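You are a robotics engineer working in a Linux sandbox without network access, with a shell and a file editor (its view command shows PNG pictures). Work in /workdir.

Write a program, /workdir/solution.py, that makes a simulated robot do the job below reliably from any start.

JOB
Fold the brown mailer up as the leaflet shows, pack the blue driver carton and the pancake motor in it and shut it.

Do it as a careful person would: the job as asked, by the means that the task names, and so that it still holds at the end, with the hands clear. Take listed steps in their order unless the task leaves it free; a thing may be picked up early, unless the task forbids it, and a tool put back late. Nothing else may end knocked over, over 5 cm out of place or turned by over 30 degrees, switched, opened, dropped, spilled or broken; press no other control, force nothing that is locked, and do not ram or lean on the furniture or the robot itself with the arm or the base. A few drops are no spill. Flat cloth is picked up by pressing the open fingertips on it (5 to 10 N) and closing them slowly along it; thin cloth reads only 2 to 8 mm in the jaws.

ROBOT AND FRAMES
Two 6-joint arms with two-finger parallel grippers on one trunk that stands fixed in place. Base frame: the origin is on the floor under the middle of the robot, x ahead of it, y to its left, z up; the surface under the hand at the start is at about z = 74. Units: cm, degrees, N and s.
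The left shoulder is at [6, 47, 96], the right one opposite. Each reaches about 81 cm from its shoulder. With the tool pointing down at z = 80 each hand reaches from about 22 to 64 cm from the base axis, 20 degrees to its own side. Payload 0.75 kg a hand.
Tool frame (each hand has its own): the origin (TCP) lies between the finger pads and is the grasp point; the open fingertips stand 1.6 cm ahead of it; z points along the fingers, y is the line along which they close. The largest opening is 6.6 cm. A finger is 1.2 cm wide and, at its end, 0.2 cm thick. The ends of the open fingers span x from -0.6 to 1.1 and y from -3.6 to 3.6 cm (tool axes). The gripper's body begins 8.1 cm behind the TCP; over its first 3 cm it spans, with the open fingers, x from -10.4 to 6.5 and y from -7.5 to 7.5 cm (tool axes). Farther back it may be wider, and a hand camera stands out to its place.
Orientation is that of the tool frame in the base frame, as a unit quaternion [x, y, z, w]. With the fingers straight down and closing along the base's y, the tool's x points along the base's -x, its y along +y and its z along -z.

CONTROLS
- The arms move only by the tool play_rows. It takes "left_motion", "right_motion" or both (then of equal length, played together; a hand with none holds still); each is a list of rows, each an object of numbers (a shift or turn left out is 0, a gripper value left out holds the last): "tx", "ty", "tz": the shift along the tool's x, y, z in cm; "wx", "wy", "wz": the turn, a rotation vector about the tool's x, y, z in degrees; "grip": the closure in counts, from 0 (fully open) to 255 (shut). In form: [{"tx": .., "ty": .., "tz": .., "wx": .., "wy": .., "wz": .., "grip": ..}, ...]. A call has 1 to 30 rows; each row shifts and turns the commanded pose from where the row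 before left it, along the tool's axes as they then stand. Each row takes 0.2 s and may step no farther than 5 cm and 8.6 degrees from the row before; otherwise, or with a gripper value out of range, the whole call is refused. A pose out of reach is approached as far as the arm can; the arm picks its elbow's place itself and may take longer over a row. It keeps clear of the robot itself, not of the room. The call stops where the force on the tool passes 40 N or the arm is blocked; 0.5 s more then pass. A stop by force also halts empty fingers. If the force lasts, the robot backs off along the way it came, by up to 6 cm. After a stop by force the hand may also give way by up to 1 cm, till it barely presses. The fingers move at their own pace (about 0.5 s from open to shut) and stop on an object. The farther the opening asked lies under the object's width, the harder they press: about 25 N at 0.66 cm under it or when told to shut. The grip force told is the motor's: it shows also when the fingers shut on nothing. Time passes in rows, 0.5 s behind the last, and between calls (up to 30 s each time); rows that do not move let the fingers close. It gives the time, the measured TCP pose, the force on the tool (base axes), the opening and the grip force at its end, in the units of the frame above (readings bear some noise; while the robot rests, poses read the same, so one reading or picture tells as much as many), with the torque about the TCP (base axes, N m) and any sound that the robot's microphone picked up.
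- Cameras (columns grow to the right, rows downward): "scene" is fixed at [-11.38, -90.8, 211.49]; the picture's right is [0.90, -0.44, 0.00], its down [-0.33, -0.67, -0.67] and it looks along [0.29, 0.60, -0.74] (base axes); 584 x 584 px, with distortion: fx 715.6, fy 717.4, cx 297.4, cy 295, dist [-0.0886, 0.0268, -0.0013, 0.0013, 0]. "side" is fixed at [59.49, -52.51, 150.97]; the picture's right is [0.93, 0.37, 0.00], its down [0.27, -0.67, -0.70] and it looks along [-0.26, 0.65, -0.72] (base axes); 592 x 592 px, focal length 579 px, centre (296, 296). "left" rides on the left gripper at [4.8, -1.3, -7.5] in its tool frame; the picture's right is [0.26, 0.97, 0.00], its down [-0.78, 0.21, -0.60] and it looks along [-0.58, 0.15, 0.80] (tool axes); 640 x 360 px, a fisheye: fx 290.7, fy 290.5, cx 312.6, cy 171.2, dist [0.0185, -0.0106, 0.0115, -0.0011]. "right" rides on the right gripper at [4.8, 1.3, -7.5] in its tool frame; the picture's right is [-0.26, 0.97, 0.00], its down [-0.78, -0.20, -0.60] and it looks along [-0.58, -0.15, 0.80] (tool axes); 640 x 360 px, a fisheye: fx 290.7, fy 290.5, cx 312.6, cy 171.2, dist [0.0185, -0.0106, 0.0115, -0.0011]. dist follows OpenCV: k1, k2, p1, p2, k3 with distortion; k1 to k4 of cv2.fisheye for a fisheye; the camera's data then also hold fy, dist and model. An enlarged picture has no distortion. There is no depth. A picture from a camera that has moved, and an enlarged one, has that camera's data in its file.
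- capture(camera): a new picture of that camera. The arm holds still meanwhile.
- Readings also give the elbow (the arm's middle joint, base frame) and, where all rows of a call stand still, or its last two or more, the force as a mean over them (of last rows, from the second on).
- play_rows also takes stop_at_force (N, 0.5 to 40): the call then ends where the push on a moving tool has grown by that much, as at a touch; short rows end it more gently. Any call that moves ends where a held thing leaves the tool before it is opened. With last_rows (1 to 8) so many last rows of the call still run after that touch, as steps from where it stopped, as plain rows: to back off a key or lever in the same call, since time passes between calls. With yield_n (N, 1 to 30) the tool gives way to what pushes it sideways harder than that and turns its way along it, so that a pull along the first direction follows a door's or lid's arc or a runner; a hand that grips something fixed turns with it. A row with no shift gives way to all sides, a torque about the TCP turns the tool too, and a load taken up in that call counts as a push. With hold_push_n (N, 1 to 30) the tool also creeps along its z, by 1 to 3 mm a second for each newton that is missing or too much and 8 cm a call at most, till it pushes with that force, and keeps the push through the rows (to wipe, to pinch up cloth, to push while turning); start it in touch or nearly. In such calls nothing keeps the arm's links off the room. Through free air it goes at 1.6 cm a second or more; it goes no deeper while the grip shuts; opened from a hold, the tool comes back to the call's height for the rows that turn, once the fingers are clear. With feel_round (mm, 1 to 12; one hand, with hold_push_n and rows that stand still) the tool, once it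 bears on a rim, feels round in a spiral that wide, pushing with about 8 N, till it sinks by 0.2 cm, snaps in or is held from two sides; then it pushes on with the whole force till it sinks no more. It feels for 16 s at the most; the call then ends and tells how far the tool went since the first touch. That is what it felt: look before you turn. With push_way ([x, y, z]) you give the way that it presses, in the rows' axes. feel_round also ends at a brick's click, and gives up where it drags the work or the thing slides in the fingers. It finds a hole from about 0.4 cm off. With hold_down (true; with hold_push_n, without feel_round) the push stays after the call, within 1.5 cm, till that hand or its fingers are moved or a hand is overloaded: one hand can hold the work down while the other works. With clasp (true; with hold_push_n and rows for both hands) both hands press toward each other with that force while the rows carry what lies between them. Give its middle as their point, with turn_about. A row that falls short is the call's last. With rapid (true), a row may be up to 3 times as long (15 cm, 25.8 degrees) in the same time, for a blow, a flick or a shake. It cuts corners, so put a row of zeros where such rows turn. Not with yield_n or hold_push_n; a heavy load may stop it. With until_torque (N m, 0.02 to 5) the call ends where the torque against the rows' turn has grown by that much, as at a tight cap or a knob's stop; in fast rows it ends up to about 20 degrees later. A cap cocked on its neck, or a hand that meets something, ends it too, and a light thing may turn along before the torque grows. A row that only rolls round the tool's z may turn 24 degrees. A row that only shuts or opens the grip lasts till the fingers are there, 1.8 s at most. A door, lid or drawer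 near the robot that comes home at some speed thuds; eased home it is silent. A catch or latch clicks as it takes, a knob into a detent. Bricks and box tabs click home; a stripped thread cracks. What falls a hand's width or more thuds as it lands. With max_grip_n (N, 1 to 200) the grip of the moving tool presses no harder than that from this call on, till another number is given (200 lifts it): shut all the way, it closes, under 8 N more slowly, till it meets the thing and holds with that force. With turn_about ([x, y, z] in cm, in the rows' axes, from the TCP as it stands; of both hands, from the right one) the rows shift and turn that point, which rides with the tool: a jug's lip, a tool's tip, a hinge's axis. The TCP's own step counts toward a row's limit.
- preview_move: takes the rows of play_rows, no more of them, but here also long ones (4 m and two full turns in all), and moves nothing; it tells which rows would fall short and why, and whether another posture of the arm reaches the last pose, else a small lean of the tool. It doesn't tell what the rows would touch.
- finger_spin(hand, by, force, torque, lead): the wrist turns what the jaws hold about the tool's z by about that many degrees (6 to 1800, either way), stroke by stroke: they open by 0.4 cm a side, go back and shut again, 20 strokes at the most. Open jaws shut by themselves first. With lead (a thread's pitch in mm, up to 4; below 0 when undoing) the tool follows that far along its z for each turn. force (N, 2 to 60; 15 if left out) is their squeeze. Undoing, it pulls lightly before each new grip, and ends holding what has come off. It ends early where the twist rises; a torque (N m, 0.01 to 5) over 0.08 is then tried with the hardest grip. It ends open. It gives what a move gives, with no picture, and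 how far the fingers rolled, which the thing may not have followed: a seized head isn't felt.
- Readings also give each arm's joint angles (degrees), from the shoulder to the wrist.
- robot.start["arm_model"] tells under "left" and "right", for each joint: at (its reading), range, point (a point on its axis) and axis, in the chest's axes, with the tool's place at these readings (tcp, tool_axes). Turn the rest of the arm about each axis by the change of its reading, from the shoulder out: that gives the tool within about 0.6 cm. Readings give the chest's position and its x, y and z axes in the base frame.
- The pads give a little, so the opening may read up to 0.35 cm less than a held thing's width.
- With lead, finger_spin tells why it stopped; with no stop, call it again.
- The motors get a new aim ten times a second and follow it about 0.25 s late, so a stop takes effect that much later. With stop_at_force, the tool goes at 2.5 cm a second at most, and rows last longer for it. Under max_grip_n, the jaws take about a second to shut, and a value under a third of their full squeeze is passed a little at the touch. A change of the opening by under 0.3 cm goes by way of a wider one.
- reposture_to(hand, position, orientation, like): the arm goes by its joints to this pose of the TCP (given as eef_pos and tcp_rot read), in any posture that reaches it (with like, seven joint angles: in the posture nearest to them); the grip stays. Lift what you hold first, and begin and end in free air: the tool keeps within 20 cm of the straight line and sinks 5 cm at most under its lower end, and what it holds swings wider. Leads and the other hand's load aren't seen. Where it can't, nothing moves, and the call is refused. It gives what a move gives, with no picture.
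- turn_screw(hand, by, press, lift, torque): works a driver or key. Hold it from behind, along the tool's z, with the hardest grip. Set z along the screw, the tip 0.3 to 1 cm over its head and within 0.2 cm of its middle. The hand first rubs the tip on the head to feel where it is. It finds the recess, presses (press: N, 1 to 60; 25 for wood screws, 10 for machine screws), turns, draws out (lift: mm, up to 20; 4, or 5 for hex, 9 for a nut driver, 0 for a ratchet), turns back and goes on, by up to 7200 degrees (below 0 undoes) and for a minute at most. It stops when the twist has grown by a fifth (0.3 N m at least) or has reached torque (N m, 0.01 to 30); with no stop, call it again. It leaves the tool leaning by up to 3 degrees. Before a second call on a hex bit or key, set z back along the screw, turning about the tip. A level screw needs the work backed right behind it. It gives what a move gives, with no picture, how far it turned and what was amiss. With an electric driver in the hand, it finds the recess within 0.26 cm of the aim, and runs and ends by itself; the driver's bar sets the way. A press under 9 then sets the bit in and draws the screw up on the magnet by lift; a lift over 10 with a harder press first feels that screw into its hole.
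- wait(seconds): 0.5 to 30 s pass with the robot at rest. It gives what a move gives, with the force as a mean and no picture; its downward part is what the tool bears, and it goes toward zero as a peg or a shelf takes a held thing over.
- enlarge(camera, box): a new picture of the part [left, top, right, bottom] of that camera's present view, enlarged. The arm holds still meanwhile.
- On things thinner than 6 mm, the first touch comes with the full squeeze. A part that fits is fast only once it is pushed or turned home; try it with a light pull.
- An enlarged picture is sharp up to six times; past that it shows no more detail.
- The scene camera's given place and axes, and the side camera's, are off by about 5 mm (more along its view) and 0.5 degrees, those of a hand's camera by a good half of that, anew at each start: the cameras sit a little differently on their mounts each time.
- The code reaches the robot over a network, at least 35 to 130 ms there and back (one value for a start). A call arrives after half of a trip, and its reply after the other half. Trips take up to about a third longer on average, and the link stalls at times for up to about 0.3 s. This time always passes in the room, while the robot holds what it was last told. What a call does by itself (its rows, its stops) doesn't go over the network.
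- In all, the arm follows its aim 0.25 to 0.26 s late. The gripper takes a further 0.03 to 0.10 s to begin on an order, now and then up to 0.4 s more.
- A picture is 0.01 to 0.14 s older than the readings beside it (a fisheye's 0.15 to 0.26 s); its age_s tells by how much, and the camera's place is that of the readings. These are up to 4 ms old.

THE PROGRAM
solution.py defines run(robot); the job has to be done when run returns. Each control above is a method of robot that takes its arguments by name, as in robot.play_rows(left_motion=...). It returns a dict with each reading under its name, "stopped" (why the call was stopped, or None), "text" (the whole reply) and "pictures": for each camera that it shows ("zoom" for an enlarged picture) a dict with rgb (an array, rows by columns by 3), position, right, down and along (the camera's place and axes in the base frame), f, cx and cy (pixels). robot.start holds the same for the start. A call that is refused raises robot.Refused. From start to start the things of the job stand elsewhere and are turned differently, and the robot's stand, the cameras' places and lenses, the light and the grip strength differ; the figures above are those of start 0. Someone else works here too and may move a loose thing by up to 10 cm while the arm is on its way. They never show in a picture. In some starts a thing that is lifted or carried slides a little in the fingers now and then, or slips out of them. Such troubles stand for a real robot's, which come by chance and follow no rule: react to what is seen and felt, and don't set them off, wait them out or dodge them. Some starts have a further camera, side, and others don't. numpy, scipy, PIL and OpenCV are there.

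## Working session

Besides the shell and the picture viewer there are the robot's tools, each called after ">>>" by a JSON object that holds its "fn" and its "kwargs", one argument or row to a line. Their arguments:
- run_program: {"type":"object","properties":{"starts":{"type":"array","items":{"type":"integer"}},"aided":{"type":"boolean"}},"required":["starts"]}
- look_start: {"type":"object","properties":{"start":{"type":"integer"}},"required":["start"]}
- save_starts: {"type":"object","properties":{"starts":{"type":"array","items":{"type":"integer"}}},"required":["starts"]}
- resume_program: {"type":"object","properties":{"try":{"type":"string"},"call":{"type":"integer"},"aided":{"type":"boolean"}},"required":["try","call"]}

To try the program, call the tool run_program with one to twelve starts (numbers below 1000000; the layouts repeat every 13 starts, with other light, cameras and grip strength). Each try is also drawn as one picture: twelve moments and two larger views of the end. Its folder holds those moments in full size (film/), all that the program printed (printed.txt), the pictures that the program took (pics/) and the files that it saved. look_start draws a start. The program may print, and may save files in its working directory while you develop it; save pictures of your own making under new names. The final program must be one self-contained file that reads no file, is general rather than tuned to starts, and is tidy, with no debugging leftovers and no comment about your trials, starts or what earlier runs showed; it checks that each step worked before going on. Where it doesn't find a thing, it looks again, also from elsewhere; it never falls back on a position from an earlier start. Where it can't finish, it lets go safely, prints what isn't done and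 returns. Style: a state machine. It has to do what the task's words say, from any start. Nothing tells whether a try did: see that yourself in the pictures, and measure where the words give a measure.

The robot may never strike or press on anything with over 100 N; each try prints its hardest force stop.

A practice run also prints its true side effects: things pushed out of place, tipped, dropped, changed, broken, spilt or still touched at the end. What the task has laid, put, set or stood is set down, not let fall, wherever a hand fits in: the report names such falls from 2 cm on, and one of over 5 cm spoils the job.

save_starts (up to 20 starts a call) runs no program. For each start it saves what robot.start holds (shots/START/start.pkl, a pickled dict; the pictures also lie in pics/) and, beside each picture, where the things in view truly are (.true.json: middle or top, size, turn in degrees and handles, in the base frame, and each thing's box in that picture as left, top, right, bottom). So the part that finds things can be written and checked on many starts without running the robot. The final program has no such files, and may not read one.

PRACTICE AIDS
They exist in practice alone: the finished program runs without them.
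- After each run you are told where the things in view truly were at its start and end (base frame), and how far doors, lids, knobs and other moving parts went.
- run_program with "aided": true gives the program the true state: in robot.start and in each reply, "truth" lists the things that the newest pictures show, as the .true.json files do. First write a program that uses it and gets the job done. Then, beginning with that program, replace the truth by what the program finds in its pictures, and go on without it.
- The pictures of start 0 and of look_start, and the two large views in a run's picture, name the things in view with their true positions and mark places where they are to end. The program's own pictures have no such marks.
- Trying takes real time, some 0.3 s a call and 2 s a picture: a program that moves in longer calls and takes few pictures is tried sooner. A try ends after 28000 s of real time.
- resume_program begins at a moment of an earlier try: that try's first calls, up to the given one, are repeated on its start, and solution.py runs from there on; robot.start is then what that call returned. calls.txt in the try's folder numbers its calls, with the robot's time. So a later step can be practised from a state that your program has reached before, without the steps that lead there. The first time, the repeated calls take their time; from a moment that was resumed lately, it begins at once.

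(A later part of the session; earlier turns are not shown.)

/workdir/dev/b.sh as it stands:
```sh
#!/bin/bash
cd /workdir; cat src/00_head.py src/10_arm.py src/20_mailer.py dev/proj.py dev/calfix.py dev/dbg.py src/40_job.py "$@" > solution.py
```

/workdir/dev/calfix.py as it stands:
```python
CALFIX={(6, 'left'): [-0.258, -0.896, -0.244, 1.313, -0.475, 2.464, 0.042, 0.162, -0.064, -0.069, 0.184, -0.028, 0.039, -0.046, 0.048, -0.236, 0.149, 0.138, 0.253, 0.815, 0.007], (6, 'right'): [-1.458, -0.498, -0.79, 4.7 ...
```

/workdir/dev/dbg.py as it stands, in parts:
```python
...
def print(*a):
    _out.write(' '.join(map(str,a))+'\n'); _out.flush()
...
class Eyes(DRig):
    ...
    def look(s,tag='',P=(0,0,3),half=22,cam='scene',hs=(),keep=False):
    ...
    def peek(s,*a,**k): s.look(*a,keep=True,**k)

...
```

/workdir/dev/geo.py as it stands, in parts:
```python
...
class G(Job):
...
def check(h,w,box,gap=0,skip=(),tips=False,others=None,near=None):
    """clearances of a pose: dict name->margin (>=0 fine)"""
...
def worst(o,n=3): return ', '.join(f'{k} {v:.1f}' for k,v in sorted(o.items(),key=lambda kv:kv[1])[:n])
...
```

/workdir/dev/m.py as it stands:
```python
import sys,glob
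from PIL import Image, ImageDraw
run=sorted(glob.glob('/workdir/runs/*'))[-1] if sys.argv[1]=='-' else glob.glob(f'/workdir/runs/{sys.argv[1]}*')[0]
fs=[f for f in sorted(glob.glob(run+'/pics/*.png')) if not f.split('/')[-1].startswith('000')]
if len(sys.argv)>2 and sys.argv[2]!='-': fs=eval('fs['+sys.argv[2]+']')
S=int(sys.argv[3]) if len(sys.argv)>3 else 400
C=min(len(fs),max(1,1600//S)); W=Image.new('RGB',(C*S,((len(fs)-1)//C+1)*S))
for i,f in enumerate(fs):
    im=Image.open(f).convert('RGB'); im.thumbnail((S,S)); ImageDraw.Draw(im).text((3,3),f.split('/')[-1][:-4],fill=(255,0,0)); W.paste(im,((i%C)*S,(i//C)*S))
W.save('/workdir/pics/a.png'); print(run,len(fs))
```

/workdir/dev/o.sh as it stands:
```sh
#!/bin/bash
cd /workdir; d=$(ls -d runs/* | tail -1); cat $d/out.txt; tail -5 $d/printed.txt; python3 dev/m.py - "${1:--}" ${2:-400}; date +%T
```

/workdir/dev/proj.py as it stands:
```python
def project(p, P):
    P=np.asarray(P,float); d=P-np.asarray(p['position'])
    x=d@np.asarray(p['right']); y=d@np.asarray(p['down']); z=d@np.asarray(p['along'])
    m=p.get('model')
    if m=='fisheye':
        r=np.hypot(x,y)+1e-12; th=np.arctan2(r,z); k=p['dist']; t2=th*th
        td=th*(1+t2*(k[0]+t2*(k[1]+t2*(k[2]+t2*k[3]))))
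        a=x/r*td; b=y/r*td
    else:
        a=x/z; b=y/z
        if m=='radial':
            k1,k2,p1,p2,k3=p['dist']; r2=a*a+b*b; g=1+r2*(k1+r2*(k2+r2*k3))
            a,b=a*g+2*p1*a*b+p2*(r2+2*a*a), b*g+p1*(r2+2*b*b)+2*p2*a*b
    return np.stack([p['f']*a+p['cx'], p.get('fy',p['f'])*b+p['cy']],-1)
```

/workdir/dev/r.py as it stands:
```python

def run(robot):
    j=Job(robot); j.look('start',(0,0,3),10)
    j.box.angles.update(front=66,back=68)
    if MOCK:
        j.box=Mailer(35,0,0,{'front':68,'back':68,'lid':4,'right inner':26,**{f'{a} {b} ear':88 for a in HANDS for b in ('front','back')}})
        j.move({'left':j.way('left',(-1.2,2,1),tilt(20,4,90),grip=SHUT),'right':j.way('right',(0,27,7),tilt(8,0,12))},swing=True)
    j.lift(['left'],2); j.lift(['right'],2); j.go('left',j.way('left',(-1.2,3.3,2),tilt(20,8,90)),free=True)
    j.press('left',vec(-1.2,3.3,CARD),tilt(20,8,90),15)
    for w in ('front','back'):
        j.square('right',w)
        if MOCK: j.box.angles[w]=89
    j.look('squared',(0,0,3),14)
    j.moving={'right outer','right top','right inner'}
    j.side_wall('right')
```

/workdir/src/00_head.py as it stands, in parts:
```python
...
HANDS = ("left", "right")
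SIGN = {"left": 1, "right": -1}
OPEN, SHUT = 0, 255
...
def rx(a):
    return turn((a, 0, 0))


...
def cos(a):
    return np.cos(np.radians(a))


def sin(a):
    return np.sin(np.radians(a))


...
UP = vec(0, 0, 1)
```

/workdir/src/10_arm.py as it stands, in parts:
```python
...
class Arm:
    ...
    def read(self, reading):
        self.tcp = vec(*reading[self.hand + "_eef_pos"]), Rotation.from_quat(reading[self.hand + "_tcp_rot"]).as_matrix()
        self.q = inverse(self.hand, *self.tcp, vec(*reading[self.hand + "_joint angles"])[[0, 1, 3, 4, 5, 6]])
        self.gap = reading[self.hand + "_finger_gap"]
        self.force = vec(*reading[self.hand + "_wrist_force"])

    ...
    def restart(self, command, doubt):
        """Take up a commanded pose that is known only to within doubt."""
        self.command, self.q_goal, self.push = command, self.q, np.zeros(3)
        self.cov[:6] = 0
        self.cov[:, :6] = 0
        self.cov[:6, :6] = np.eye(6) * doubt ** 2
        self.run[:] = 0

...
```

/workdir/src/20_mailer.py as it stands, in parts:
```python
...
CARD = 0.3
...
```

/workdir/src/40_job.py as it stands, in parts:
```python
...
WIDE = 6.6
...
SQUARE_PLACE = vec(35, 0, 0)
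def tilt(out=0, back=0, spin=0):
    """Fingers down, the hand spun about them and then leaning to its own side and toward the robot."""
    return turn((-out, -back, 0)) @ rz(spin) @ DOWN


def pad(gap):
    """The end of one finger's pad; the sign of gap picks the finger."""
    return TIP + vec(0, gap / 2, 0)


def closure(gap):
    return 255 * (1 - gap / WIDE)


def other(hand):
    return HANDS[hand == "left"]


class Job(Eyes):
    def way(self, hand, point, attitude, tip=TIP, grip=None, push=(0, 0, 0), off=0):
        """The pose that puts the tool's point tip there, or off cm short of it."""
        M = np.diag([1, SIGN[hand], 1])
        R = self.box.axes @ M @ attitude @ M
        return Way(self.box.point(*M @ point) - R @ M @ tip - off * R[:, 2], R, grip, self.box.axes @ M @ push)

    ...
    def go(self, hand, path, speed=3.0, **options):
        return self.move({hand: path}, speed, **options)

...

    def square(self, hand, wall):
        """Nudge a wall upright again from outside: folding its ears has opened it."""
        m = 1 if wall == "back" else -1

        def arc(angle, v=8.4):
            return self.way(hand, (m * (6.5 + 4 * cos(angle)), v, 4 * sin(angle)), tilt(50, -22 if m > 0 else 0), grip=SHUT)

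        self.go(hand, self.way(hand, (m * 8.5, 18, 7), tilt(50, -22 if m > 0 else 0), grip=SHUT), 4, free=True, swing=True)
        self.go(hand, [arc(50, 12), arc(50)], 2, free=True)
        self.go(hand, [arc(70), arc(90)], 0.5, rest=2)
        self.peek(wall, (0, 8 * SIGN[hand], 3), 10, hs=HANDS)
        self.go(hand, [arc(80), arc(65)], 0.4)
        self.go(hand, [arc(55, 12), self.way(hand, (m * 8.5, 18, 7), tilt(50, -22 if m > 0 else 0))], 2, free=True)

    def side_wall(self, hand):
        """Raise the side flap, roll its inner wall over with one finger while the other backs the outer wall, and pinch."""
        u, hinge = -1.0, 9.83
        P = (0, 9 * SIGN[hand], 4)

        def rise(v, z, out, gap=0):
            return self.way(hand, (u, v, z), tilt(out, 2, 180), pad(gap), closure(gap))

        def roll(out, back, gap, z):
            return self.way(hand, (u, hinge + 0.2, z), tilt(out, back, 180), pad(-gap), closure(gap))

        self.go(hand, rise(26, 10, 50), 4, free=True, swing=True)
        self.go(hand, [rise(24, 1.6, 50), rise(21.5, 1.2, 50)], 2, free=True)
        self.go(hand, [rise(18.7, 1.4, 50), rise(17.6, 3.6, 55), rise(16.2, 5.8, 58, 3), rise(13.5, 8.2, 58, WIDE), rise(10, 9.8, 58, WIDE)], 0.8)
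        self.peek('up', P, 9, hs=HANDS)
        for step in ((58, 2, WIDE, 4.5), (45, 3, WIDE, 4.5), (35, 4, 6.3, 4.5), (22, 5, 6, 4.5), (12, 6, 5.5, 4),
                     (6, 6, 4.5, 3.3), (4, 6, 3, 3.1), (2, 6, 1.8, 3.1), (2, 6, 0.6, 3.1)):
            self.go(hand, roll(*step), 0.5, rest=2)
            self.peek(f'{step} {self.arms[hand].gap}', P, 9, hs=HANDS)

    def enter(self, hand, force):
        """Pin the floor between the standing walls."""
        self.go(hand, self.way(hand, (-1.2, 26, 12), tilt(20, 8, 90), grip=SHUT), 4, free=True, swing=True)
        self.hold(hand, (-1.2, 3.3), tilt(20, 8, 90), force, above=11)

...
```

```bash
cd /workdir && cat > dev/s2.py <<'EOF'
exec(open('/workdir/dev/geo.py').read())
import itertools
res=[]
ang={f'{a}_{b}_ear':88 for a in HANDS for b in ('front','back')}
for out,back,spin in itertools.product((35,45,55,62),(-10,-20,-30,-40),(-90,-60,-30,0)):
    if np.hypot(out,back)>66: continue
    W={}
    for a,wall in ((50,66),(70,70),(90,90)):
        g=G(SQUARE_PLACE,back=wall,front=89,lid=4,right_inner=26,**ang)
        w=g.way('right',(6.5+4*cos(a),8.4,4*sin(a)),tilt(out,back,spin))
        o,q,_=check('right',w,g.box)
        for k,v in o.items(): W[k]=min(W.get(k,99),v)
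    res.append((min(W.values()),out,back,spin,worst(W),q.round()))
for r in sorted(res,key=lambda r:-r[0])[:8]: print(r)
EOF
python3 dev/s2.py
```

```text
(np.float64(-0.2411740761093963), 62, -20, -90, 'right wing -0.2, lim 1.0, right inner 1.0', array([  26.,   51.,   90.,   79.,   66., -118.]))
(np.float64(-0.37154369001141074), 55, -20, -90, 'right wing -0.4, lim 1.2, lid 1.6', array([  27.,   48.,   88.,   72.,   63., -110.]))
(np.float64(-0.4), 35, -10, -90, 'lid -0.4, tuck -0.4, right wing -0.4', array([ 34.,  41.,  89.,  48.,  49., -88.]))
(np.float64(-0.4), 35, -10, -60, 'lid -0.4, right wing -0.4, tuck -0.1', array([ 34.,  41.,  88.,  48.,  49., -58.]))
(np.float64(-0.4), 35, -10, -30, 'lid -0.4, right wing -0.4, tuck 0.7', array([ 34.,  41.,  88.,  48.,  49., -28.]))
(np.float64(-0.4), 35, -10, 0, 'lid -0.4, right wing -0.4, tuck 0.1', array([34., 41., 88., 48., 49.,  1.]))
(np.float64(-0.4), 35, -20, -90, 'lid -0.4, tuck -0.4, right wing -0.4', array([ 32.,  47.,  79.,  47.,  62., -84.]))
(np.float64(-0.4), 35, -20, -60, 'lid -0.4, right wing -0.4, lim 1.3', array([ 32.,  47.,  79.,  47.,  62., -54.]))
```

```bash
cd /workdir && sed -i 's/(6.5+4\*cos(a),8.4,4\*sin(a))/(6.3+13.3*cos(a),12,13.3*sin(a))/; s/((50,66),(70,70),(90,90))/((62,66),(74,70),(92,90))/; s/(35,45,55,62)/(45,55,62,70)/; s/>66/>80/' dev/s2.py && python3 dev/s2.py
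```

```text
(np.float64(1.4703015469481322), 70, -20, 0, 'right wing 1.5, lim 1.6, q5 5.6', array([ 20.,  39.,  99.,  81.,  74., -30.]))
(np.float64(1.4169557148478726), 70, -20, -30, 'right wing 1.4, lim 1.6, q5 5.6', array([ 21.,  38.,  99.,  81.,  74., -59.]))
(np.float64(1.3766411879577434), 70, -20, -60, 'right wing 1.4, lim 1.6, q5 5.6', array([ 21.,  38.,  99.,  81.,  74., -89.]))
(np.float64(1.3604499388934155), 70, -10, 0, 'right wing 1.4, lim 2.1, q5 4.9', array([ 21.,  34., 106.,  87.,  67., -39.]))
(np.float64(1.313360574272759), 70, -20, -90, 'right wing 1.3, lim 1.7, q5 5.6', array([  21.,   38.,  100.,   81.,   74., -120.]))
(np.float64(1.30602409766417), 70, -10, -90, 'right wing 1.3, lim 2.2, q5 4.9', array([  22.,   33.,  107.,   87.,   67., -129.]))
(np.float64(1.3030858772666623), 70, -10, -60, 'right wing 1.3, lim 2.1, q5 4.9', array([ 22.,  33., 107.,  87.,  67., -99.]))
(np.float64(1.2955060527269593), 70, -10, -30, 'right wing 1.3, lim 2.1, q5 4.9', array([ 21.,  34., 106.,  87.,  67., -69.]))
```

```bash
cd /workdir && python3 - <<'EOF'
s=open('src/40_job.py').read()
a=s.index('    def square'); b=s.index('    def enter')
new='''    def square(self, hand, wall):
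        """Nudge a wall upright again from outside, the back one by the lid's wing: folding its ears has opened it."""
        m, r, v, attitude, over = (1, 13.3, 12, tilt(70, -15), 96) if wall == "back" else (-1, 4.5, 8.4, tilt(50), 90)

        def arc(angle, v=v):
            return self.way(hand, (m * (6.5 + r * cos(angle)), v, r * sin(angle)), attitude, grip=SHUT)

        self.go(hand, self.way(hand, (m * 9, 21, 9), attitude, grip=SHUT), 4, free=True, swing=True)
        self.go(hand, [arc(55, v + 5), arc(55)], 3, free=True)
        self.go(hand, [arc(70), arc(over)], r / 8, rest=2)
        self.peek(wall, (0, 8 * SIGN[hand], 3), 10, hs=HANDS)
        self.go(hand, [arc(80), arc(65)], r / 10)
        self.go(hand, [arc(60, v + 5), self.way(hand, (m * 9, 21, 9), attitude)], 3, free=True)

    def side_wall(self, hand):
        """Raise the side flap, roll its inner wall over with one finger while the other backs the outer wall, and pinch."""
        u, hinge = -1.4, 9.83
        P = (0, 9 * SIGN[hand], 4)

        def rise(v, z, out, gap=0):
            return self.way(hand, (u, v, z), rx(-out) @ tilt(0, np.interp(v, (14, 18), (26, 0))), pad(-gap), closure(gap))

        def roll(out, gap, z):
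            return self.way(hand, (u, hinge + 0.2, z), rx(-out) @ tilt(0, 26), pad(gap), closure(gap))

        self.go(hand, rise(26, 10, 50), 4, free=True, swing=True)
        self.go(hand, [rise(24, 1.6, 50), rise(21.5, 1.2, 50)], 2, free=True)
        self.go(hand, [rise(18.7, 1.4, 50), rise(17.6, 3.6, 55), rise(16.2, 5.8, 58, 3), rise(13.5, 8.2, 58, WIDE), rise(10, 9.8, 58, WIDE)], 0.8)
        self.peek('up', P, 9, hs=HANDS)
        for step in ((58, WIDE, 4.5), (45, WIDE, 4.5), (35, 6.3, 4.5), (22, 6, 4.5), (12, 5.5, 4),
                     (8, 4.5, 3.3), (6, 3, 3.1), (4, 1.8, 3.1), (4, 0.6, 3.1)):
            self.go(hand, roll(*step), 0.5, rest=2)
            self.peek(f'{step} {self.arms[hand].gap}', P, 9, hs=HANDS)

'''
open('src/40_job.py','w').write(s[:a]+new+s[b:])
EOF
dev/b.sh dev/r.py; python3 dev/mock.py -v | grep -v '^\['
```

```text
1  [ 55  39  94  17  30 131] [ 30  14 122  11  41  34] l tips-left back ear 1.1; l fingers-left front ear 0.9; l tips-floor 0.5
2 lift:511 [ 55  37  94  16  32 133] 
3 lift:511 [ 30  11 121  10  45  35] 
4  [ 55  35  99  11  25 136] 
5 press:504 [ 55  37  99  12  24 135] 
6 press:505 [ 55  38  99  12  23 135] 
7 square:682 [ 25  10 148  94  44 -60] 
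8 square:683 [ 47  28 131 120  37 -67] 
9 square:684 [ 44  28 128 111  36 -60] 
10 square:686 [ 46  28 130 117  37 -64] 
11 square:687 [ 25  10 148  94  44 -60] 
12 square:682 [  8  43  99  76  78 -40] 
13 square:683 [ 17  50  79  79  74 -25] 
14 square:684 [ 21  35 104  85  70 -35] 
15 square:686 [ 18  46  86  80  74 -27] 
16 square:687 [  8  43  99  76  78 -40] 
17 side_wall:700 [  9  14 135  73  52 -50] 
18 side_wall:701 [ 18  33 132  94  47 -69] 
19 side_wall:702 [  45   26  139  162   47 -100] 
20 side_wall:706 [  50   27  134  167   43 -100] 
21 side_wall:706 [  54   23  129  177   23 -112] r limit4 -2.2
22 side_wall:706 [  57   23  123  210   10 -146] r limit4 -34.5; r q5 9.9; r -jointstep -17.6
23 side_wall:706 [  60   25  115  304   15 -243] r -jointstep -33.1; r q5 8.0; r limit4 -129.4; r limit6 -68.4
24 side_wall:706 [  63   28  108  318   27 -259] r limit4 -142.9; r limit6 -84.4
25 side_wall:706 [  63   30  106  319   31 -262] r limit4 -144.0; r limit6 -86.5
26 side_wall:706 [  63   31  107  319   32 -262] r limit4 -144.0; r limit6 -87.3; r fingers-front 0.7
27 side_wall:706 [  63   31  106  319   34 -264] r limit4 -144.4; r limit6 -88.5; r fingers-front 0.6
28 side_wall:706 [  63   30  108  319   33 -263] r limit4 -144.1; r limit6 -88.3; r fingers-front 0.5; r fingers-right front ear 0.1
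time 59 calls 28
```

```bash
cd /workdir && python3 - <<'EOF'
s=open('src/40_job.py').read()
a=s.index('    def side_wall'); b=s.index('    def enter')
new='''    def side_wall(self, hand):
        """Raise the side flap and roll its inner wall over with one finger, then pinch it against the other."""
        P = (0, 9 * SIGN[hand], 4)

        def at(v, z, out=0, back=24, gap=WIDE):
            return self.way(hand, (-1.3, v, z), rx(-out) @ tilt(0, back), pad(-gap), closure(gap))

        self.go(hand, at(26, 10, 50, 0, 0), 4, free=True, swing=True)
        self.go(hand, [at(24, 1.6, 50, 0, 0), at(21.5, 1.2, 50, 0, 0)], 2, free=True)
        self.go(hand, [at(18.7, 1.4, 50, 0, 0), at(17.6, 3.6, 48, 0, 0), at(16.2, 5.8, 38, 0, 0), at(13.5, 8.2, 18, 0, 3)], 0.8)
        self.peek('up', P, 9, hs=HANDS)
        for step in ((10, 9.8, 3, 16), (6.7, 9.6), (5.0, 7.2), (5.0, 4.8), (5.8, 3.6, 0, 24, 4.5), (7, 2.8, 0, 24, 3.1), (8.2, 2.5, 0, 24, 1.9), (9.2, 2.4, 0, 24, 0.6)):
            self.go(hand, at(*step), 0.5, rest=2)
            self.peek(f'{step} {self.arms[hand].gap}', P, 9, hs=HANDS)

'''
open('src/40_job.py','w').write(s[:a]+new+s[b:])
EOF
dev/b.sh dev/r.py; python3 dev/mock.py -v | grep -v '^\[' | tail -12
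```

```text
17 side_wall:696 [  9  14 135  73  52 -50] 
18 side_wall:697 [ 18  33 131  94  47 -69] 
19 side_wall:698 [ 42  19 113  22  38  26] 
20 side_wall:701 [ 56  19 108 -17  43  68] 
21 side_wall:701 [ 62  23 103 -30  46  82] 
22 side_wall:701 [ 64  28  99 -31  45  84] 
23 side_wall:701 [ 64  31 100 -33  42  87] 
24 side_wall:701 [ 64  33 100 -34  41  88] hands 1.8
25 side_wall:701 [ 63  34 101 -35  40  89] r fingers-right front ear 0.6; hands 1.9; r fingers-front 0.5
26 side_wall:701 [ 63  33 102 -35  39  90] r fingers-front 0.4; r fingers-right front ear 0.5
27 side_wall:701 [ 63  33 103 -36  38  90] r fingers-front 0.4; r fingers-right front ear 0.5
time 58 calls 27
```

>>> {"fn": "resume_program", "kwargs": {
  "try": "059_start7",
  "call": 157,
  "aided": true
}}

```text
start 7: the program crashed; ended at 368 s after 34 calls; force stops 0; side effects: spares box is still touched; spares box right side is still touched; spares box right inner is still touched; picture: runs/061_start7/film.png
truly, at the start (base frame, cm): brown mailer middle [30.1, 9.2, 74.1], turned -80.0 degrees; blue driver carton middle [46.9, 43.0, 74.9], turned -20.0 degrees; brown mailer inside top [30.5, 9.3, 74.3], turned -80.0 degrees; pancake motor middle [35.3, -25.2, 74.9], turned -84.0 degrees; brown mailer left lid wing middle [45.8, 23.3, 74.1], turned to 0.0 degrees (shut 90.0, open 0.0); brown mailer right outer wall middle [32.4, -3.6, 74.1], turned to -0.0 degrees (shut 90.0, open 0.0); brown mailer right front ear middle [23.5, -4.3, 74.1], turned to -0.0 degrees (shut 90.0, open 0.0); brown mailer right wall top middle [33.0, -7.0, 74.1], turned to 0.0 degrees (shut 90.0, open 0.0); brown mailer left back ear middle [36.7, 22.7, 74.1], turned to 0.0 degrees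 (shut 90.0, open 0.0); brown mailer right inner wall middle [33.7, -10.4, 74.1], turned to 0.0 degrees (shut 90.0, open 0.0); brown mailer front wall middle [21.2, 7.6, 74.1], turned to 0.0 degrees (shut 90.0, open 0.0); brown mailer right back ear middle [41.0, -1.1, 74.1], turned to 0.0 degrees (shut 90.0, open 0.0); brown mailer left inner wall middle [26.5, 28.8, 74.1], turned to 0.0 degrees (shut 90.0, open 0.0); brown mailer left wall top middle [27.2, 25.4, 74.1], turned to 0.0 degrees (shut 90.0, open 0.0); brown mailer back wall middle [39.0, 10.8, 74.1], turned to -0.0 degrees (shut 90.0, open 0.0); brown mailer left outer wall middle [27.8, 22.0, 74.1], turned to -0.0 degrees (shut 90.0, open 0.0)
truly, at the end (base frame, cm): brown mailer middle [35.5, 0.9, 74.2], turned -89.0 degrees; blue driver carton middle [46.9, 43.0, 74.9], turned -20.0 degrees; brown mailer inside top [35.9, 0.9, 74.3], turned -89.0 degrees; pancake motor middle [35.1, -42.9, 74.9], turned -84.0 degrees; brown mailer right inner wall middle [35.6, -6.9, 78.5], turned to 126.5 degrees (shut 90.0, open 0.0); brown mailer right outer wall middle [35.7, -8.9, 77.3], turned to 90.3 degrees (shut 90.0, open 0.0); brown mailer right front ear middle [31.8, -8.6, 77.6], turned to 89.9 degrees (shut 90.0, open 0.0); brown mailer right wall top middle [35.7, -8.7, 80.8], turned to 19.1 degrees (shut 90.0, open 0.0); brown mailer right back ear middle [39.6, -8.5, 77.7], turned to 89.9 degrees (shut 90.0, open 0.0); brown mailer front wall middle [29.0, 0.8, 77.2], turned to 79.1 degrees (shut 90.0, open 0.0); brown mailer left front ear middle [31.4, 10.4, 77.6], turned to 89.4 degrees (shut 90.0, open 0.0); brown mailer left back ear middle [39.2, 10.7, 77.6], turned to 86.3 degrees (shut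 90.0, open 0.0); brown mailer back wall middle [42.0, 1.1, 77.3], turned to 78.3 degrees (shut 90.0, open 0.0); brown mailer left outer wall middle [35.2, 13.9, 74.2], turned to 0.1 degrees (shut 90.0, open 0.0); brown mailer right lid wing middle [43.6, -9.9, 86.1], turned to 1.4 degrees (shut 90.0, open 0.0); brown mailer left wall top middle [35.2, 17.4, 74.2], turned to -0.1 degrees (shut 90.0, open 0.0)
truly, parts that move: brown mailer left lid wing turns from 90 (shut) to 0 (open) degrees: 0 at the start, 0 to 1.1 on the way, 1 at the end; brown mailer right outer wall turns from 90 (shut) to 0 (open) degrees: -0 at the start, -0 to 93.2 on the way, 90.3 at the end; brown mailer right front ear turns from 90 (shut) to 0 (open) degrees: -0 at the start, -0.9 to 156.7 on the way, 89.9 at the end; brown mailer right wall top turns from 90 (shut) to 0 (open) degrees: 0 at the start, -0.1 to 19.1 on the way, 19.1 at the end; brown mailer left back ear turns from 90 (shut) to 0 (open) degrees: 0 at the start, 0 to 86.5 on the way, 86.3 at the end; brown mailer right inner wall turns from 90 (shut) to 0 (open) degrees: 0 at the start, 0 to 126.6 on the way, 126.5 at the end; brown mailer front wall turns from 90 (shut) to 0 (open) degrees: 0 at the start, 0 to 92.3 on the way, 79.1 at the end; brown mailer right back ear turns from 90 (shut) to 0 (open) degrees: 0 at the start, -1 to 153.7 on the way, 89.9 at the end
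Traceback (most recent call last):
  File "solution.py", line 736, in run
    j.side_wall('right')
    ~~~~~~~~~~~^^^^^^^^^
  File "solution.py", line 701, in side_wall
    self.go(hand, at(*step), 0.5, rest=2)
    ~~~~~~~^^^^^^^^^^^^^^^^^^^^^^^^^^^^^^
  File "solution.py", line 497, in go
    return self.move({hand: path}, speed, **options)
           ~~~~~~~~~^^^^^^^^^^^^^^^^^^^^^^^^^^^^^^^^
  File "solution.py", line 413, in move
    s.swinging=k.get('swing',False); return Rig.move(s,*a,**k)
                                            ~~~~~~~~^^^^^^^^^^
  File "solution.py", line 293, in move
    raise Trouble(reply["stopped"])
<run_path>.Trouble: stopped in row 4 (right hand): the held thing left the tool; the commanded pose is now the measured one
```

```bash
cd /workdir && dev/o.sh - 400
```

```text
[1 317s] start | box [35.6, 0.7, 74.1] 1.0 t0 B=68.4 F=66.2 Lbe=86.4 Lfe=89.6 lid=3.4 Rbe=88.9 Rfe=90.6 Ri=25.8 Rt=1.0
[6 324s] pressed [-1.32  3.15  0.48] | l e=[-0.12 -0.15  0.18] F=[-2  4 24] 
[10 332s] front | l e=[-0.11 -0.15  0.17] F=[-1  4 24] | r e=[-0.42 -0.17 -0.38] F=[-6 -6  2] | box [35.4, 1.1, 74.1] 1.0 t0 B=68.4 F=92.3 Lbe=86.3 Lfe=89.5 lid=3.4 Rbe=88.8 Rfe=90.5 Ri=25.4 Rt=0.9
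[16 342s] back | l e=[-0.1  -0.17  0.18] F=[-2  3 23] | r e=[ 0.09 -0.02  0.11] F=[ 9  2 -6] | box [35.4, 1.1, 74.1] 1.0 t0 B=92.3 F=79.5 Lbe=86.3 Lfe=89.5 lid=4.4 Rbe=88.8 Rfe=90.5 Ri=25.4 Rw=2.0
[19 346s] squared | box [35.4, 1.1, 74.1] 1.0 t0 B=78.4 F=79.5 Lbe=86.3 Lfe=89.5 lid=4.5 Rbe=88.8 Rfe=90.5 Ri=25.4 Rw=1.5 Rt=0.9
[23 355s] up | l e=[-0.09 -0.18  0.18] F=[-3  3 22] | r e=[ 0.14 -0.15 -0.05] F=[-6 -6  2] | box [35.4, 1.1, 74.1] 1.0 t0 B=78.4 F=79.5 Lbe=86.3 Lfe=89.5 Rbe=88.8 Rfe=90.5 Ri=34.3 Rw=1.5 Ro=57.1 Rt=5.3
[25 358s] (10, 9.8, 3, 16) 6.56 | l e=[-0.09 -0.18  0.18] F=[-3  4 22] | r e=[ 0.12 -0.06 -0.02] F=[-2 -4  1] | box [35.4, 1.1, 74.1] 1.0 t0 B=78.4 F=79.5 Lbe=86.3 Lfe=89.5 Rbe=88.8 Rfe=90.5 Ri=34.0 Rw=1.5 Ro=79.3 Rt=4.8
[27 360s] (6.7, 9.6) 6.52 | l e=[-0.07 -0.18  0.18] F=[-1  4 22] | r e=[ 0.25 -0.2  -0.06] F=[ -4 -10   2] | box [35.4, 1.1, 74.1] 1.0 t0 B=78.2 F=79.4 Lbe=86.3 Lfe=89.5 Rbe=97.9 Rfe=98.8 Ri=43.1 Rw=1.5 Ro=91.8 Rt=9.2
[29 362s] (5.0, 7.2) 6.53 | l e=[-0.07 -0.19  0.18] F=[-2  4 22] | r e=[ 0.35 -0.05  0.18] F=[-3 -8  4] | box [35.4, 1.1, 74.1] 1.0 t0 B=78.2 F=79.3 Lbe=86.3 Lfe=89.5 lid=4.4 Rbe=105.0 Rfe=107.6 Ri=71.2 Rw=1.5 Ro=93.2 Rt=16.6
[31 364s] (5.0, 4.8) 6.61 | l e=[-0.07 -0.19  0.18] F=[-2  3 22] | r e=[ 0.13 -0.06  0.04] F=[1 0 6] | box [35.4, 1.1, 74.1] 1.0 t0 B=78.1 F=79.3 Lbe=86.3 Lfe=89.5 Rbe=98.6 Rfe=99.7 Ri=104.5 Rw=1.5 Ro=92.0 Rt=14.6
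[33 366s] (5.8, 3.6, 0, 24, 4.5) 4.47 | l e=[-0.08 -0.19  0.18] F=[-2  3 23] | r e=[0.05 0.22 0.16] F=[-3 -6  5] | box [35.4, 1.1, 74.1] 1.0 t0 B=78.0 F=79.1 Lbe=86.3 Lfe=89.5 Rbe=89.2 Rfe=89.7 Ri=119.1 Rw=1.5 Ro=88.8 Rt=13.3
STOP 34 stopped in row 4 (right hand): the held thing left the tool; the commanded pose is now the measured one
    s.swinging=k.get('swing',False); return Rig.move(s,*a,**k)
                                            ~~~~~~~~^^^^^^^^^^
  File "solution.py", line 293, in move
    raise Trouble(reply["stopped"])
<run_path>.Trouble: stopped in row 4 (right hand): the held thing left the tool; the commanded pose is now the measured one
/workdir/runs/061_start7 11
23:07:37
```

View /workdir/pics/a.png

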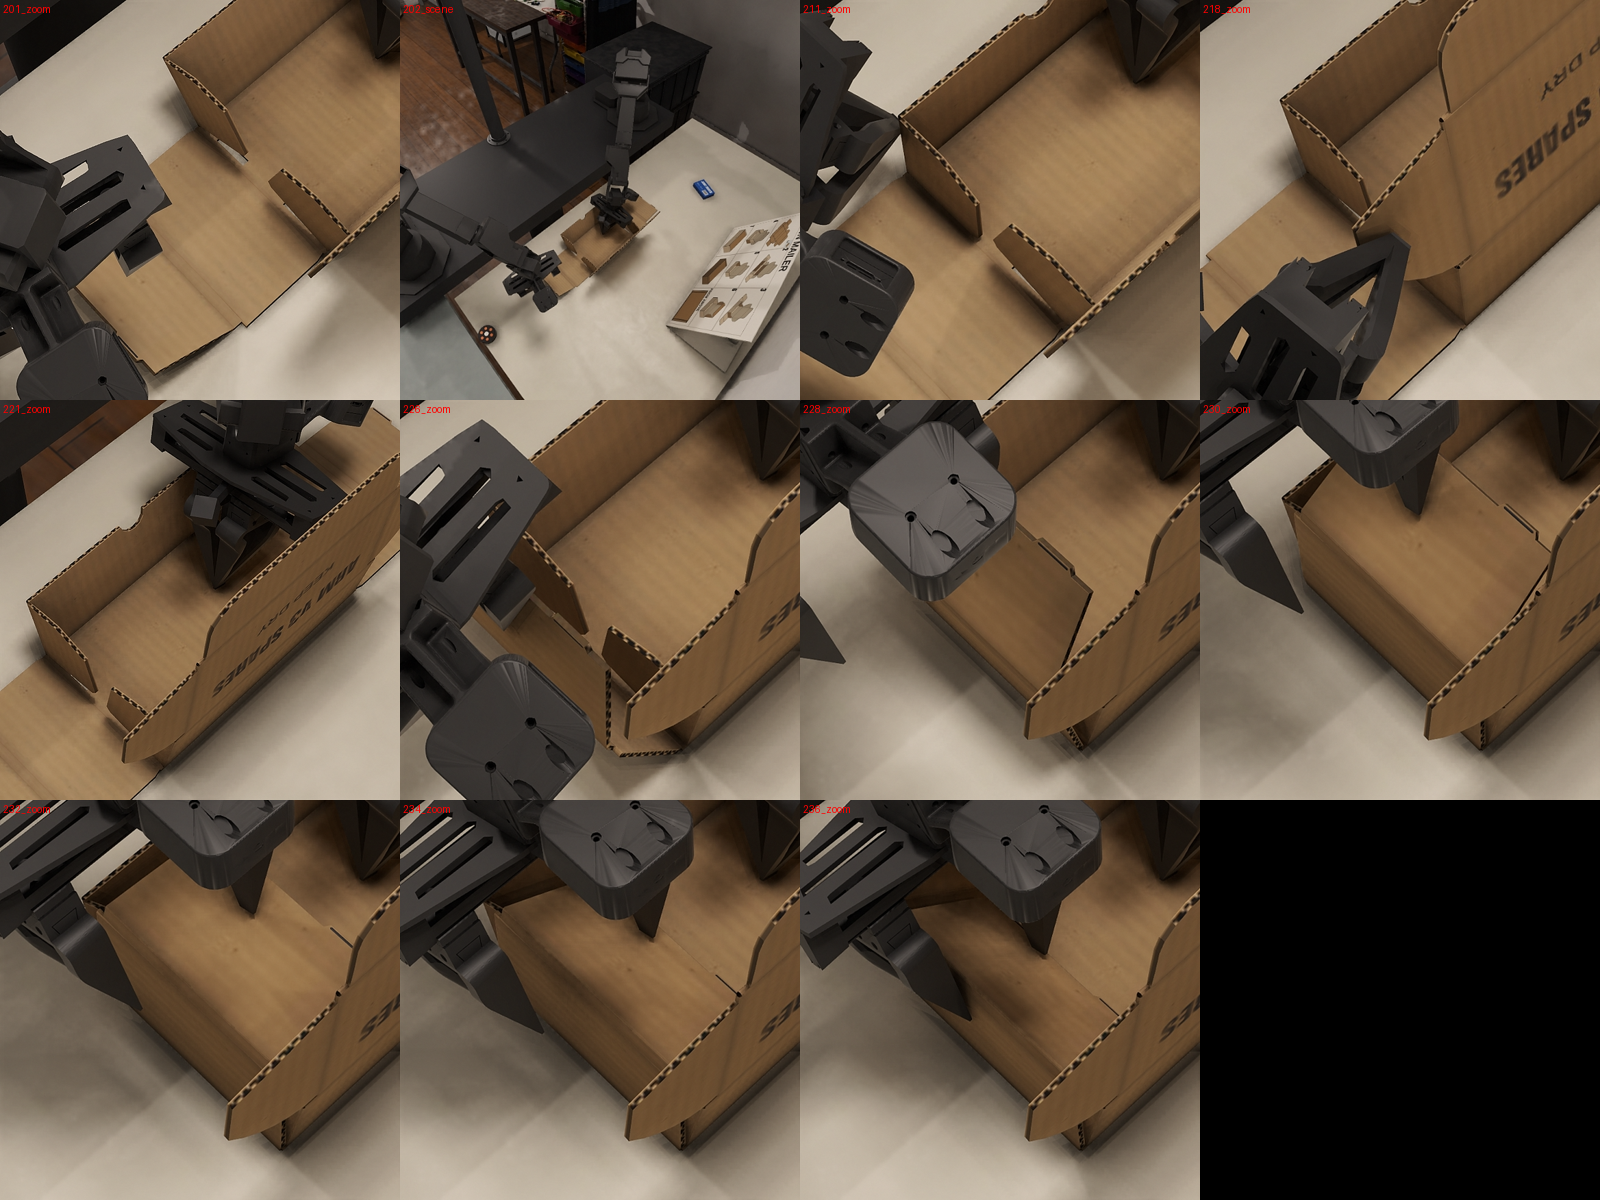

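```bash
cd /workdir && cat > dev/r.py <<'EOF'

def run(robot):
    j=Job(robot); j.look('start',(0,-9,3),10); self=j; hand='right'
    P = (0, 9 * SIGN[hand], 4)
    def at(v, z, out=0, back=24, gap=WIDE):
        return self.way(hand, (-1.3, v, z), rx(-out) @ tilt(0, back), pad(-gap), closure(gap))
    for a in j.arms.values(): a.restart(a.tcp,1.0)
    j.go('left',j.way('left',(-1.3,3.2,CARD),tilt(20,8,90),push=-15*UP),0.4)
    for step in ((7, 2.8, 0, 24, 3.1), (7.6, 2.6, 0, 24, 2.4), (8.2, 2.5, 0, 24, 1.7), (8.7, 2.4, 0, 24, 1.1),(9.2, 2.4, 0, 24, 0.)):
        try: self.go(hand, at(*step), 0.5, rest=4)
        except Trouble: pass
        self.peek(f'{step} {self.arms[hand].gap}', P, 9, hs=HANDS)
    j.peek('hand',cam='left')
EOF
dev/b.sh dev/r.py
```

```text
(no output)
```

>>> {"fn": "resume_program", "kwargs": {
  "try": "061_start7",
  "call": 191,
  "aided": true
}}

```text
start 7: the program crashed; ended at 370 s after 2 calls; force stops 0; side effects: spares box right inner is still touched; picture: runs/062_start7/film.png
truly, at the start (base frame, cm): brown mailer middle [30.1, 9.2, 74.1], turned -80.0 degrees; blue driver carton middle [46.9, 43.0, 74.9], turned -20.0 degrees; brown mailer inside top [30.5, 9.3, 74.3], turned -80.0 degrees; pancake motor middle [35.3, -25.2, 74.9], turned -84.0 degrees; brown mailer left lid wing middle [45.8, 23.3, 74.1], turned to 0.0 degrees (shut 90.0, open 0.0); brown mailer right outer wall middle [32.4, -3.6, 74.1], turned to -0.0 degrees (shut 90.0, open 0.0); brown mailer right front ear middle [23.5, -4.3, 74.1], turned to -0.0 degrees (shut 90.0, open 0.0); brown mailer right wall top middle [33.0, -7.0, 74.1], turned to 0.0 degrees (shut 90.0, open 0.0); brown mailer left back ear middle [36.7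, 22.7, 74.1], turned to 0.0 degrees (shut 90.0, open 0.0); brown mailer right inner wall middle [33.7, -10.4, 74.1], turned to 0.0 degrees (shut 90.0, open 0.0); brown mailer front wall middle [21.2, 7.6, 74.1], turned to 0.0 degrees (shut 90.0, open 0.0); brown mailer right back ear middle [41.0, -1.1, 74.1], turned to 0.0 degrees (shut 90.0, open 0.0); brown mailer left inner wall middle [26.5, 28.8, 74.1], turned to 0.0 degrees (shut 90.0, open 0.0); brown mailer left wall top middle [27.2, 25.4, 74.1], turned to 0.0 degrees (shut 90.0, open 0.0); brown mailer back wall middle [39.0, 10.8, 74.1], turned to -0.0 degrees (shut 90.0, open 0.0); brown mailer left outer wall middle [27.8, 22.0, 74.1], turned to -0.0 degrees (shut 90.0, open 0.0)
truly, at the end (base frame, cm): brown mailer middle [35.4, 1.1, 74.1], turned -89.0 degrees; blue driver carton middle [46.9, 43.0, 74.9], turned -20.0 degrees; brown mailer inside top [35.8, 1.1, 74.3], turned -89.0 degrees; pancake motor middle [35.1, -42.9, 74.9], turned -84.0 degrees; brown mailer right inner wall middle [35.6, -6.7, 78.5], turned to 124.5 degrees (shut 90.0, open 0.0); brown mailer right wall top middle [35.7, -8.5, 80.8], turned to 22.8 degrees (shut 90.0, open 0.0); brown mailer right outer wall middle [35.7, -8.7, 77.3], turned to 90.2 degrees (shut 90.0, open 0.0); brown mailer right front ear middle [31.8, -8.5, 77.6], turned to 89.8 degrees (shut 90.0, open 0.0); brown mailer right back ear middle [39.6, -8.3, 77.6], turned to 89.8 degrees (shut 90.0, open 0.0); brown mailer left front ear middle [31.3, 10.5, 77.6], turned to 89.4 degrees (shut 90.0, open 0.0); brown mailer front wall middle [28.9, 1.0, 77.2], turned to 79.1 degrees (shut 90.0, open 0.0); brown mailer left back ear middle [39.1, 10.9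, 77.6], turned to 86.3 degrees (shut 90.0, open 0.0); brown mailer back wall middle [42.0, 1.3, 77.3], turned to 78.7 degrees (shut 90.0, open 0.0); brown mailer left outer wall middle [35.1, 14.1, 74.2], turned to 0.1 degrees (shut 90.0, open 0.0); brown mailer right lid wing middle [43.5, -9.7, 86.1], turned to 1.4 degrees (shut 90.0, open 0.0); brown mailer left wall top middle [35.0, 17.6, 74.2], turned to -0.1 degrees (shut 90.0, open 0.0)
truly, parts that move: brown mailer left lid wing turns from 90 (shut) to 0 (open) degrees: 0 at the start, 0 to 1 on the way, 1 at the end; brown mailer right outer wall turns from 90 (shut) to 0 (open) degrees: -0 at the start, -0 to 93.2 on the way, 90.2 at the end; brown mailer right front ear turns from 90 (shut) to 0 (open) degrees: -0 at the start, -0 to 107.6 on the way, 89.8 at the end; brown mailer right wall top turns from 90 (shut) to 0 (open) degrees: 0 at the start, 0 to 22.9 on the way, 22.8 at the end; brown mailer left back ear turns from 90 (shut) to 0 (open) degrees: 0 at the start, 0 to 86.4 on the way, 86.3 at the end; brown mailer right inner wall turns from 90 (shut) to 0 (open) degrees: 0 at the start, 0 to 125.4 on the way, 124.5 at the end; brown mailer front wall turns from 90 (shut) to 0 (open) degrees: 0 at the start, 0 to 92.3 on the way, 79.1 at the end; brown mailer right back ear turns from 90 (shut) to 0 (open) degrees: 0 at the start, 0 to 105.1 on the way, 89.8 at the end
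Traceback (most recent call last):
  File "solution.py", line 729, in run
    j.go('left',j.way('left',(-1.3,3.2,CARD),tilt(20,8,90),push=-15*UP),0.4)
    ~~~~^^^^^^^^^^^^^^^^^^^^^^^^^^^^^^^^^^^^^^^^^^^^^^^^^^^^^^^^^^^^^^^^^^^^
  File "solution.py", line 497, in go
    return self.move({hand: path}, speed, **options)
           ~~~~~~~~~^^^^^^^^^^^^^^^^^^^^^^^^^^^^^^^^
  File "solution.py", line 413, in move
    s.swinging=k.get('swing',False); return Rig.move(s,*a,**k)
                                            ~~~~~~~~^^^^^^^^^^
  File "solution.py", line 293, in move
    raise Trouble(reply["stopped"])
<run_path>.Trouble: stopped in row 4 (right hand): the held thing left the tool; the commanded pose is now the measured one
```

```bash
cd /workdir && dev/o.sh - 400
```

```text
[1 368s] start | box [35.5, 1.0, 74.1] 1.0 t0 B=78.4 F=79.1 Lbe=86.3 Lfe=89.4 Rbe=89.6 Rfe=89.6 Ri=125.4 Ro=90.1 Rt=18.3
STOP 2 stopped in row 4 (right hand): the held thing left the tool; the commanded pose is now the measured one
    s.swinging=k.get('swing',False); return Rig.move(s,*a,**k)
                                            ~~~~~~~~^^^^^^^^^^
  File "solution.py", line 293, in move
    raise Trouble(reply["stopped"])
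<run_path>.Trouble: stopped in row 4 (right hand): the held thing left the tool; the commanded pose is now the measured one
/workdir/runs/062_start7 1
23:10:46
```

View /workdir/pics/a.png

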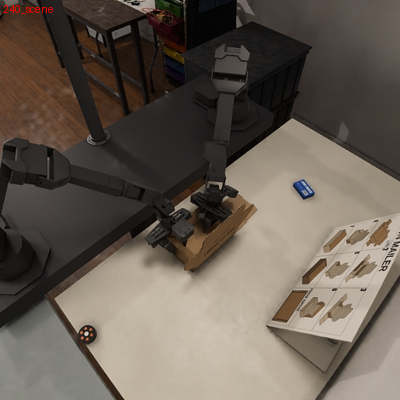

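```bash
cd /workdir && sed -i "s/^    j.go('left',j.way('left',(-1.3,3.2,CARD).*$//" dev/r.py && dev/b.sh dev/r.py
```

```text
(no output)
```

>>> {"fn": "resume_program", "kwargs": {
  "try": "061_start7",
  "call": 191,
  "aided": true
}}

```text
start 7: the program ran to its end; ended at 378 s after 12 calls; force stops 0; side effects: spares box is still touched; spares box right side is still touched; spares box right inner is still touched; picture: runs/063_start7/film.png
truly, at the start (base frame, cm): brown mailer middle [30.1, 9.2, 74.1], turned -80.0 degrees; blue driver carton middle [46.9, 43.0, 74.9], turned -20.0 degrees; brown mailer inside top [30.5, 9.3, 74.3], turned -80.0 degrees; pancake motor middle [35.3, -25.2, 74.9], turned -84.0 degrees; brown mailer left lid wing middle [45.8, 23.3, 74.1], turned to 0.0 degrees (shut 90.0, open 0.0); brown mailer right outer wall middle [32.4, -3.6, 74.1], turned to -0.0 degrees (shut 90.0, open 0.0); brown mailer right front ear middle [23.5, -4.3, 74.1], turned to -0.0 degrees (shut 90.0, open 0.0); brown mailer right wall top middle [33.0, -7.0, 74.1], turned to 0.0 degrees (shut 90.0, open 0.0); brown mailer left back ear middle [36.7, 22.7, 74.1], turned to 0.0 degrees (shut 90.0, open 0.0); brown mailer right inner wall middle [33.7, -10.4, 74.1], turned to 0.0 degrees (shut 90.0, open 0.0); brown mailer front wall middle [21.2, 7.6, 74.1], turned to 0.0 degrees (shut 90.0, open 0.0); brown mailer right back ear middle [41.0, -1.1, 74.1], turned to 0.0 degrees (shut 90.0, open 0.0); brown mailer left inner wall middle [26.5, 28.8, 74.1], turned to 0.0 degrees (shut 90.0, open 0.0); brown mailer left wall top middle [27.2, 25.4, 74.1], turned to 0.0 degrees (shut 90.0, open 0.0); brown mailer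 back wall middle [39.0, 10.8, 74.1], turned to -0.0 degrees (shut 90.0, open 0.0); brown mailer left outer wall middle [27.8, 22.0, 74.1], turned to -0.0 degrees (shut 90.0, open 0.0)
truly, at the end (base frame, cm): brown mailer middle [35.5, 1.4, 74.2], turned -88.0 degrees; blue driver carton middle [46.9, 43.0, 74.9], turned -20.0 degrees; brown mailer inside top [35.9, 1.5, 74.3], turned -88.0 degrees; pancake motor middle [35.1, -42.9, 74.9], turned -84.0 degrees; brown mailer right inner wall middle [35.8, -7.4, 77.8], turned to 123.1 degrees (shut 90.0, open 0.0); brown mailer right outer wall middle [35.8, -8.4, 77.4], turned to 90.4 degrees (shut 90.0, open 0.0); brown mailer right wall top middle [35.8, -8.1, 80.7], turned to 49.5 degrees (shut 90.0, open 0.0); brown mailer right front ear middle [32.0, -8.2, 77.6], turned to 89.9 degrees (shut 90.0, open 0.0); brown mailer right back ear middle [39.6, -7.9, 77.6], turned to 89.9 degrees (shut 90.0, open 0.0); brown mailer front wall middle [29.1, 1.2, 77.3], turned to 80.7 degrees (shut 90.0, open 0.0); brown mailer left front ear middle [31.4, 10.8, 77.6], turned to 89.4 degrees (shut 90.0, open 0.0); brown mailer left back ear middle [38.9, 11.2, 77.6], turned to 86.2 degrees (shut 90.0, open 0.0); brown mailer back wall middle [41.9, 1.7, 77.3], turned to 80.7 degrees (shut 90.0, open 0.0); brown mailer left outer wall middle [35.0, 14.4, 74.2], turned to 0.1 degrees (shut 90.0, open 0.0); brown mailer right lid wing middle [43.2, -9.3, 86.2], turned to 1.4 degrees (shut 90.0, open 0.0); brown mailer left wall top middle [34.9, 17.9, 74.2], turned to -0.1 degrees (shut 90.0, open 0.0)
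truly, parts that move: brown mailer left lid wing turns from 90 (shut) to 0 (open) degrees: 0 at the start, 0 to 0 on the way, 0 at the end; brown mailer right outer wall turns from 90 (shut) to 0 (open) degrees: -0 at the start, -0 to 90.4 on the way, 90.4 at the end; brown mailer right front ear turns from 90 (shut) to 0 (open) degrees: -0 at the start, -0 to 89.9 on the way, 89.9 at the end; brown mailer right wall top turns from 90 (shut) to 0 (open) degrees: 0 at the start, 0 to 49.5 on the way, 49.5 at the end; brown mailer left back ear turns from 90 (shut) to 0 (open) degrees: 0 at the start, 0 to 86.3 on the way, 86.2 at the end; brown mailer right inner wall turns from 90 (shut) to 0 (open) degrees: 0 at the start, 0 to 127.2 on the way, 123.1 at the end; brown mailer front wall turns from 90 (shut) to 0 (open) degrees: 0 at the start, 0 to 80.7 on the way, 80.7 at the end; brown mailer right back ear turns from 90 (shut) to 0 (open) degrees: 0 at the start, 0 to 89.9 on the way, 89.9 at the end
```

```bash
cd /workdir && dev/o.sh - 400
```

```text
[1 368s] start | box [35.5, 1.0, 74.1] 1.0 t0 B=78.4 F=79.1 Lbe=86.3 Lfe=89.4 lid=4.3 Rfe=89.6 Ri=125.4 Ro=90.1 Rt=18.3
STOP 2 stopped in row 6 (right hand): the held thing left the tool; the commanded pose is now the measured one
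[3 370s] (7, 2.8, 0, 24, 3.1) 3.33 | l e=[0. 0. 0.] F=[-2  3  1] | r e=[0. 0. 0.] F=[0 0 1] | box [35.5, 0.9, 74.2] 1.0 t0 B=78.7 F=79.1 Lbe=86.2 Lfe=89.4 Rbe=89.9 Rfe=89.9 Ri=127.1 Ro=90.3 Rt=17.7
[5 372s] (7.6, 2.6, 0, 24, 2.4) 2.61 | l e=[0.06 0.01 0.02] F=[-3  4  1] | r e=[0.31 0.2  0.61] F=[0 2 4] | box [35.6, 1.0, 74.1] 2.0 t0 B=79.2 F=79.3 Lbe=86.2 Lfe=89.4 Rbe=89.9 Rfe=89.9 Ri=124.6 Ro=90.3 Rt=28.6
[7 374s] (8.2, 2.5, 0, 24, 1.7) 2.03 | l e=[0.07 0.   0.03] F=[-2  2  1] | r e=[0.28 0.29 0.76] F=[ 3  6 -5] | box [35.6, 1.2, 74.2] 2.0 t0 B=79.8 F=79.8 Lbe=86.2 Lfe=89.4 Rbe=89.9 Rfe=89.9 Ri=123.7 Ro=90.3 Rt=36.7
[9 376s] (8.7, 2.4, 0, 24, 1.1) 1.63 | l e=[ 0.08 -0.01  0.04] F=[-2  2  1] | r e=[0.23 0.37 0.82] F=[ 5  9 -5] | box [35.4, 1.2, 74.2] 2.0 t0 B=80.2 F=80.2 Lbe=86.2 Lfe=89.4 Rbe=89.9 Rfe=89.9 Ri=123.4 Ro=90.3 Rt=42.6
[11 378s] (9.2, 2.4, 0, 24, 0.0) 1.21 | l e=[ 0.08 -0.02  0.04] F=[-2  2  0] | r e=[0.24 0.33 0.84] F=[ 1  1 -2] | box [35.5, 1.4, 74.2] 2.0 t0 B=80.7 F=80.6 Lbe=86.2 Lfe=89.4 Rbe=89.9 Rfe=89.9 Ri=123.2 Ro=90.4 Rt=49.1
[12 378s] hand | box [35.5, 1.4, 74.2] 2.0 t0 B=80.7 F=80.7 Lbe=86.2 Lfe=89.4 Rbe=89.9 Rfe=89.9 Ri=123.1 Ro=90.4 Rt=49.4
/workdir/runs/063_start7 7
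23:12:33
```

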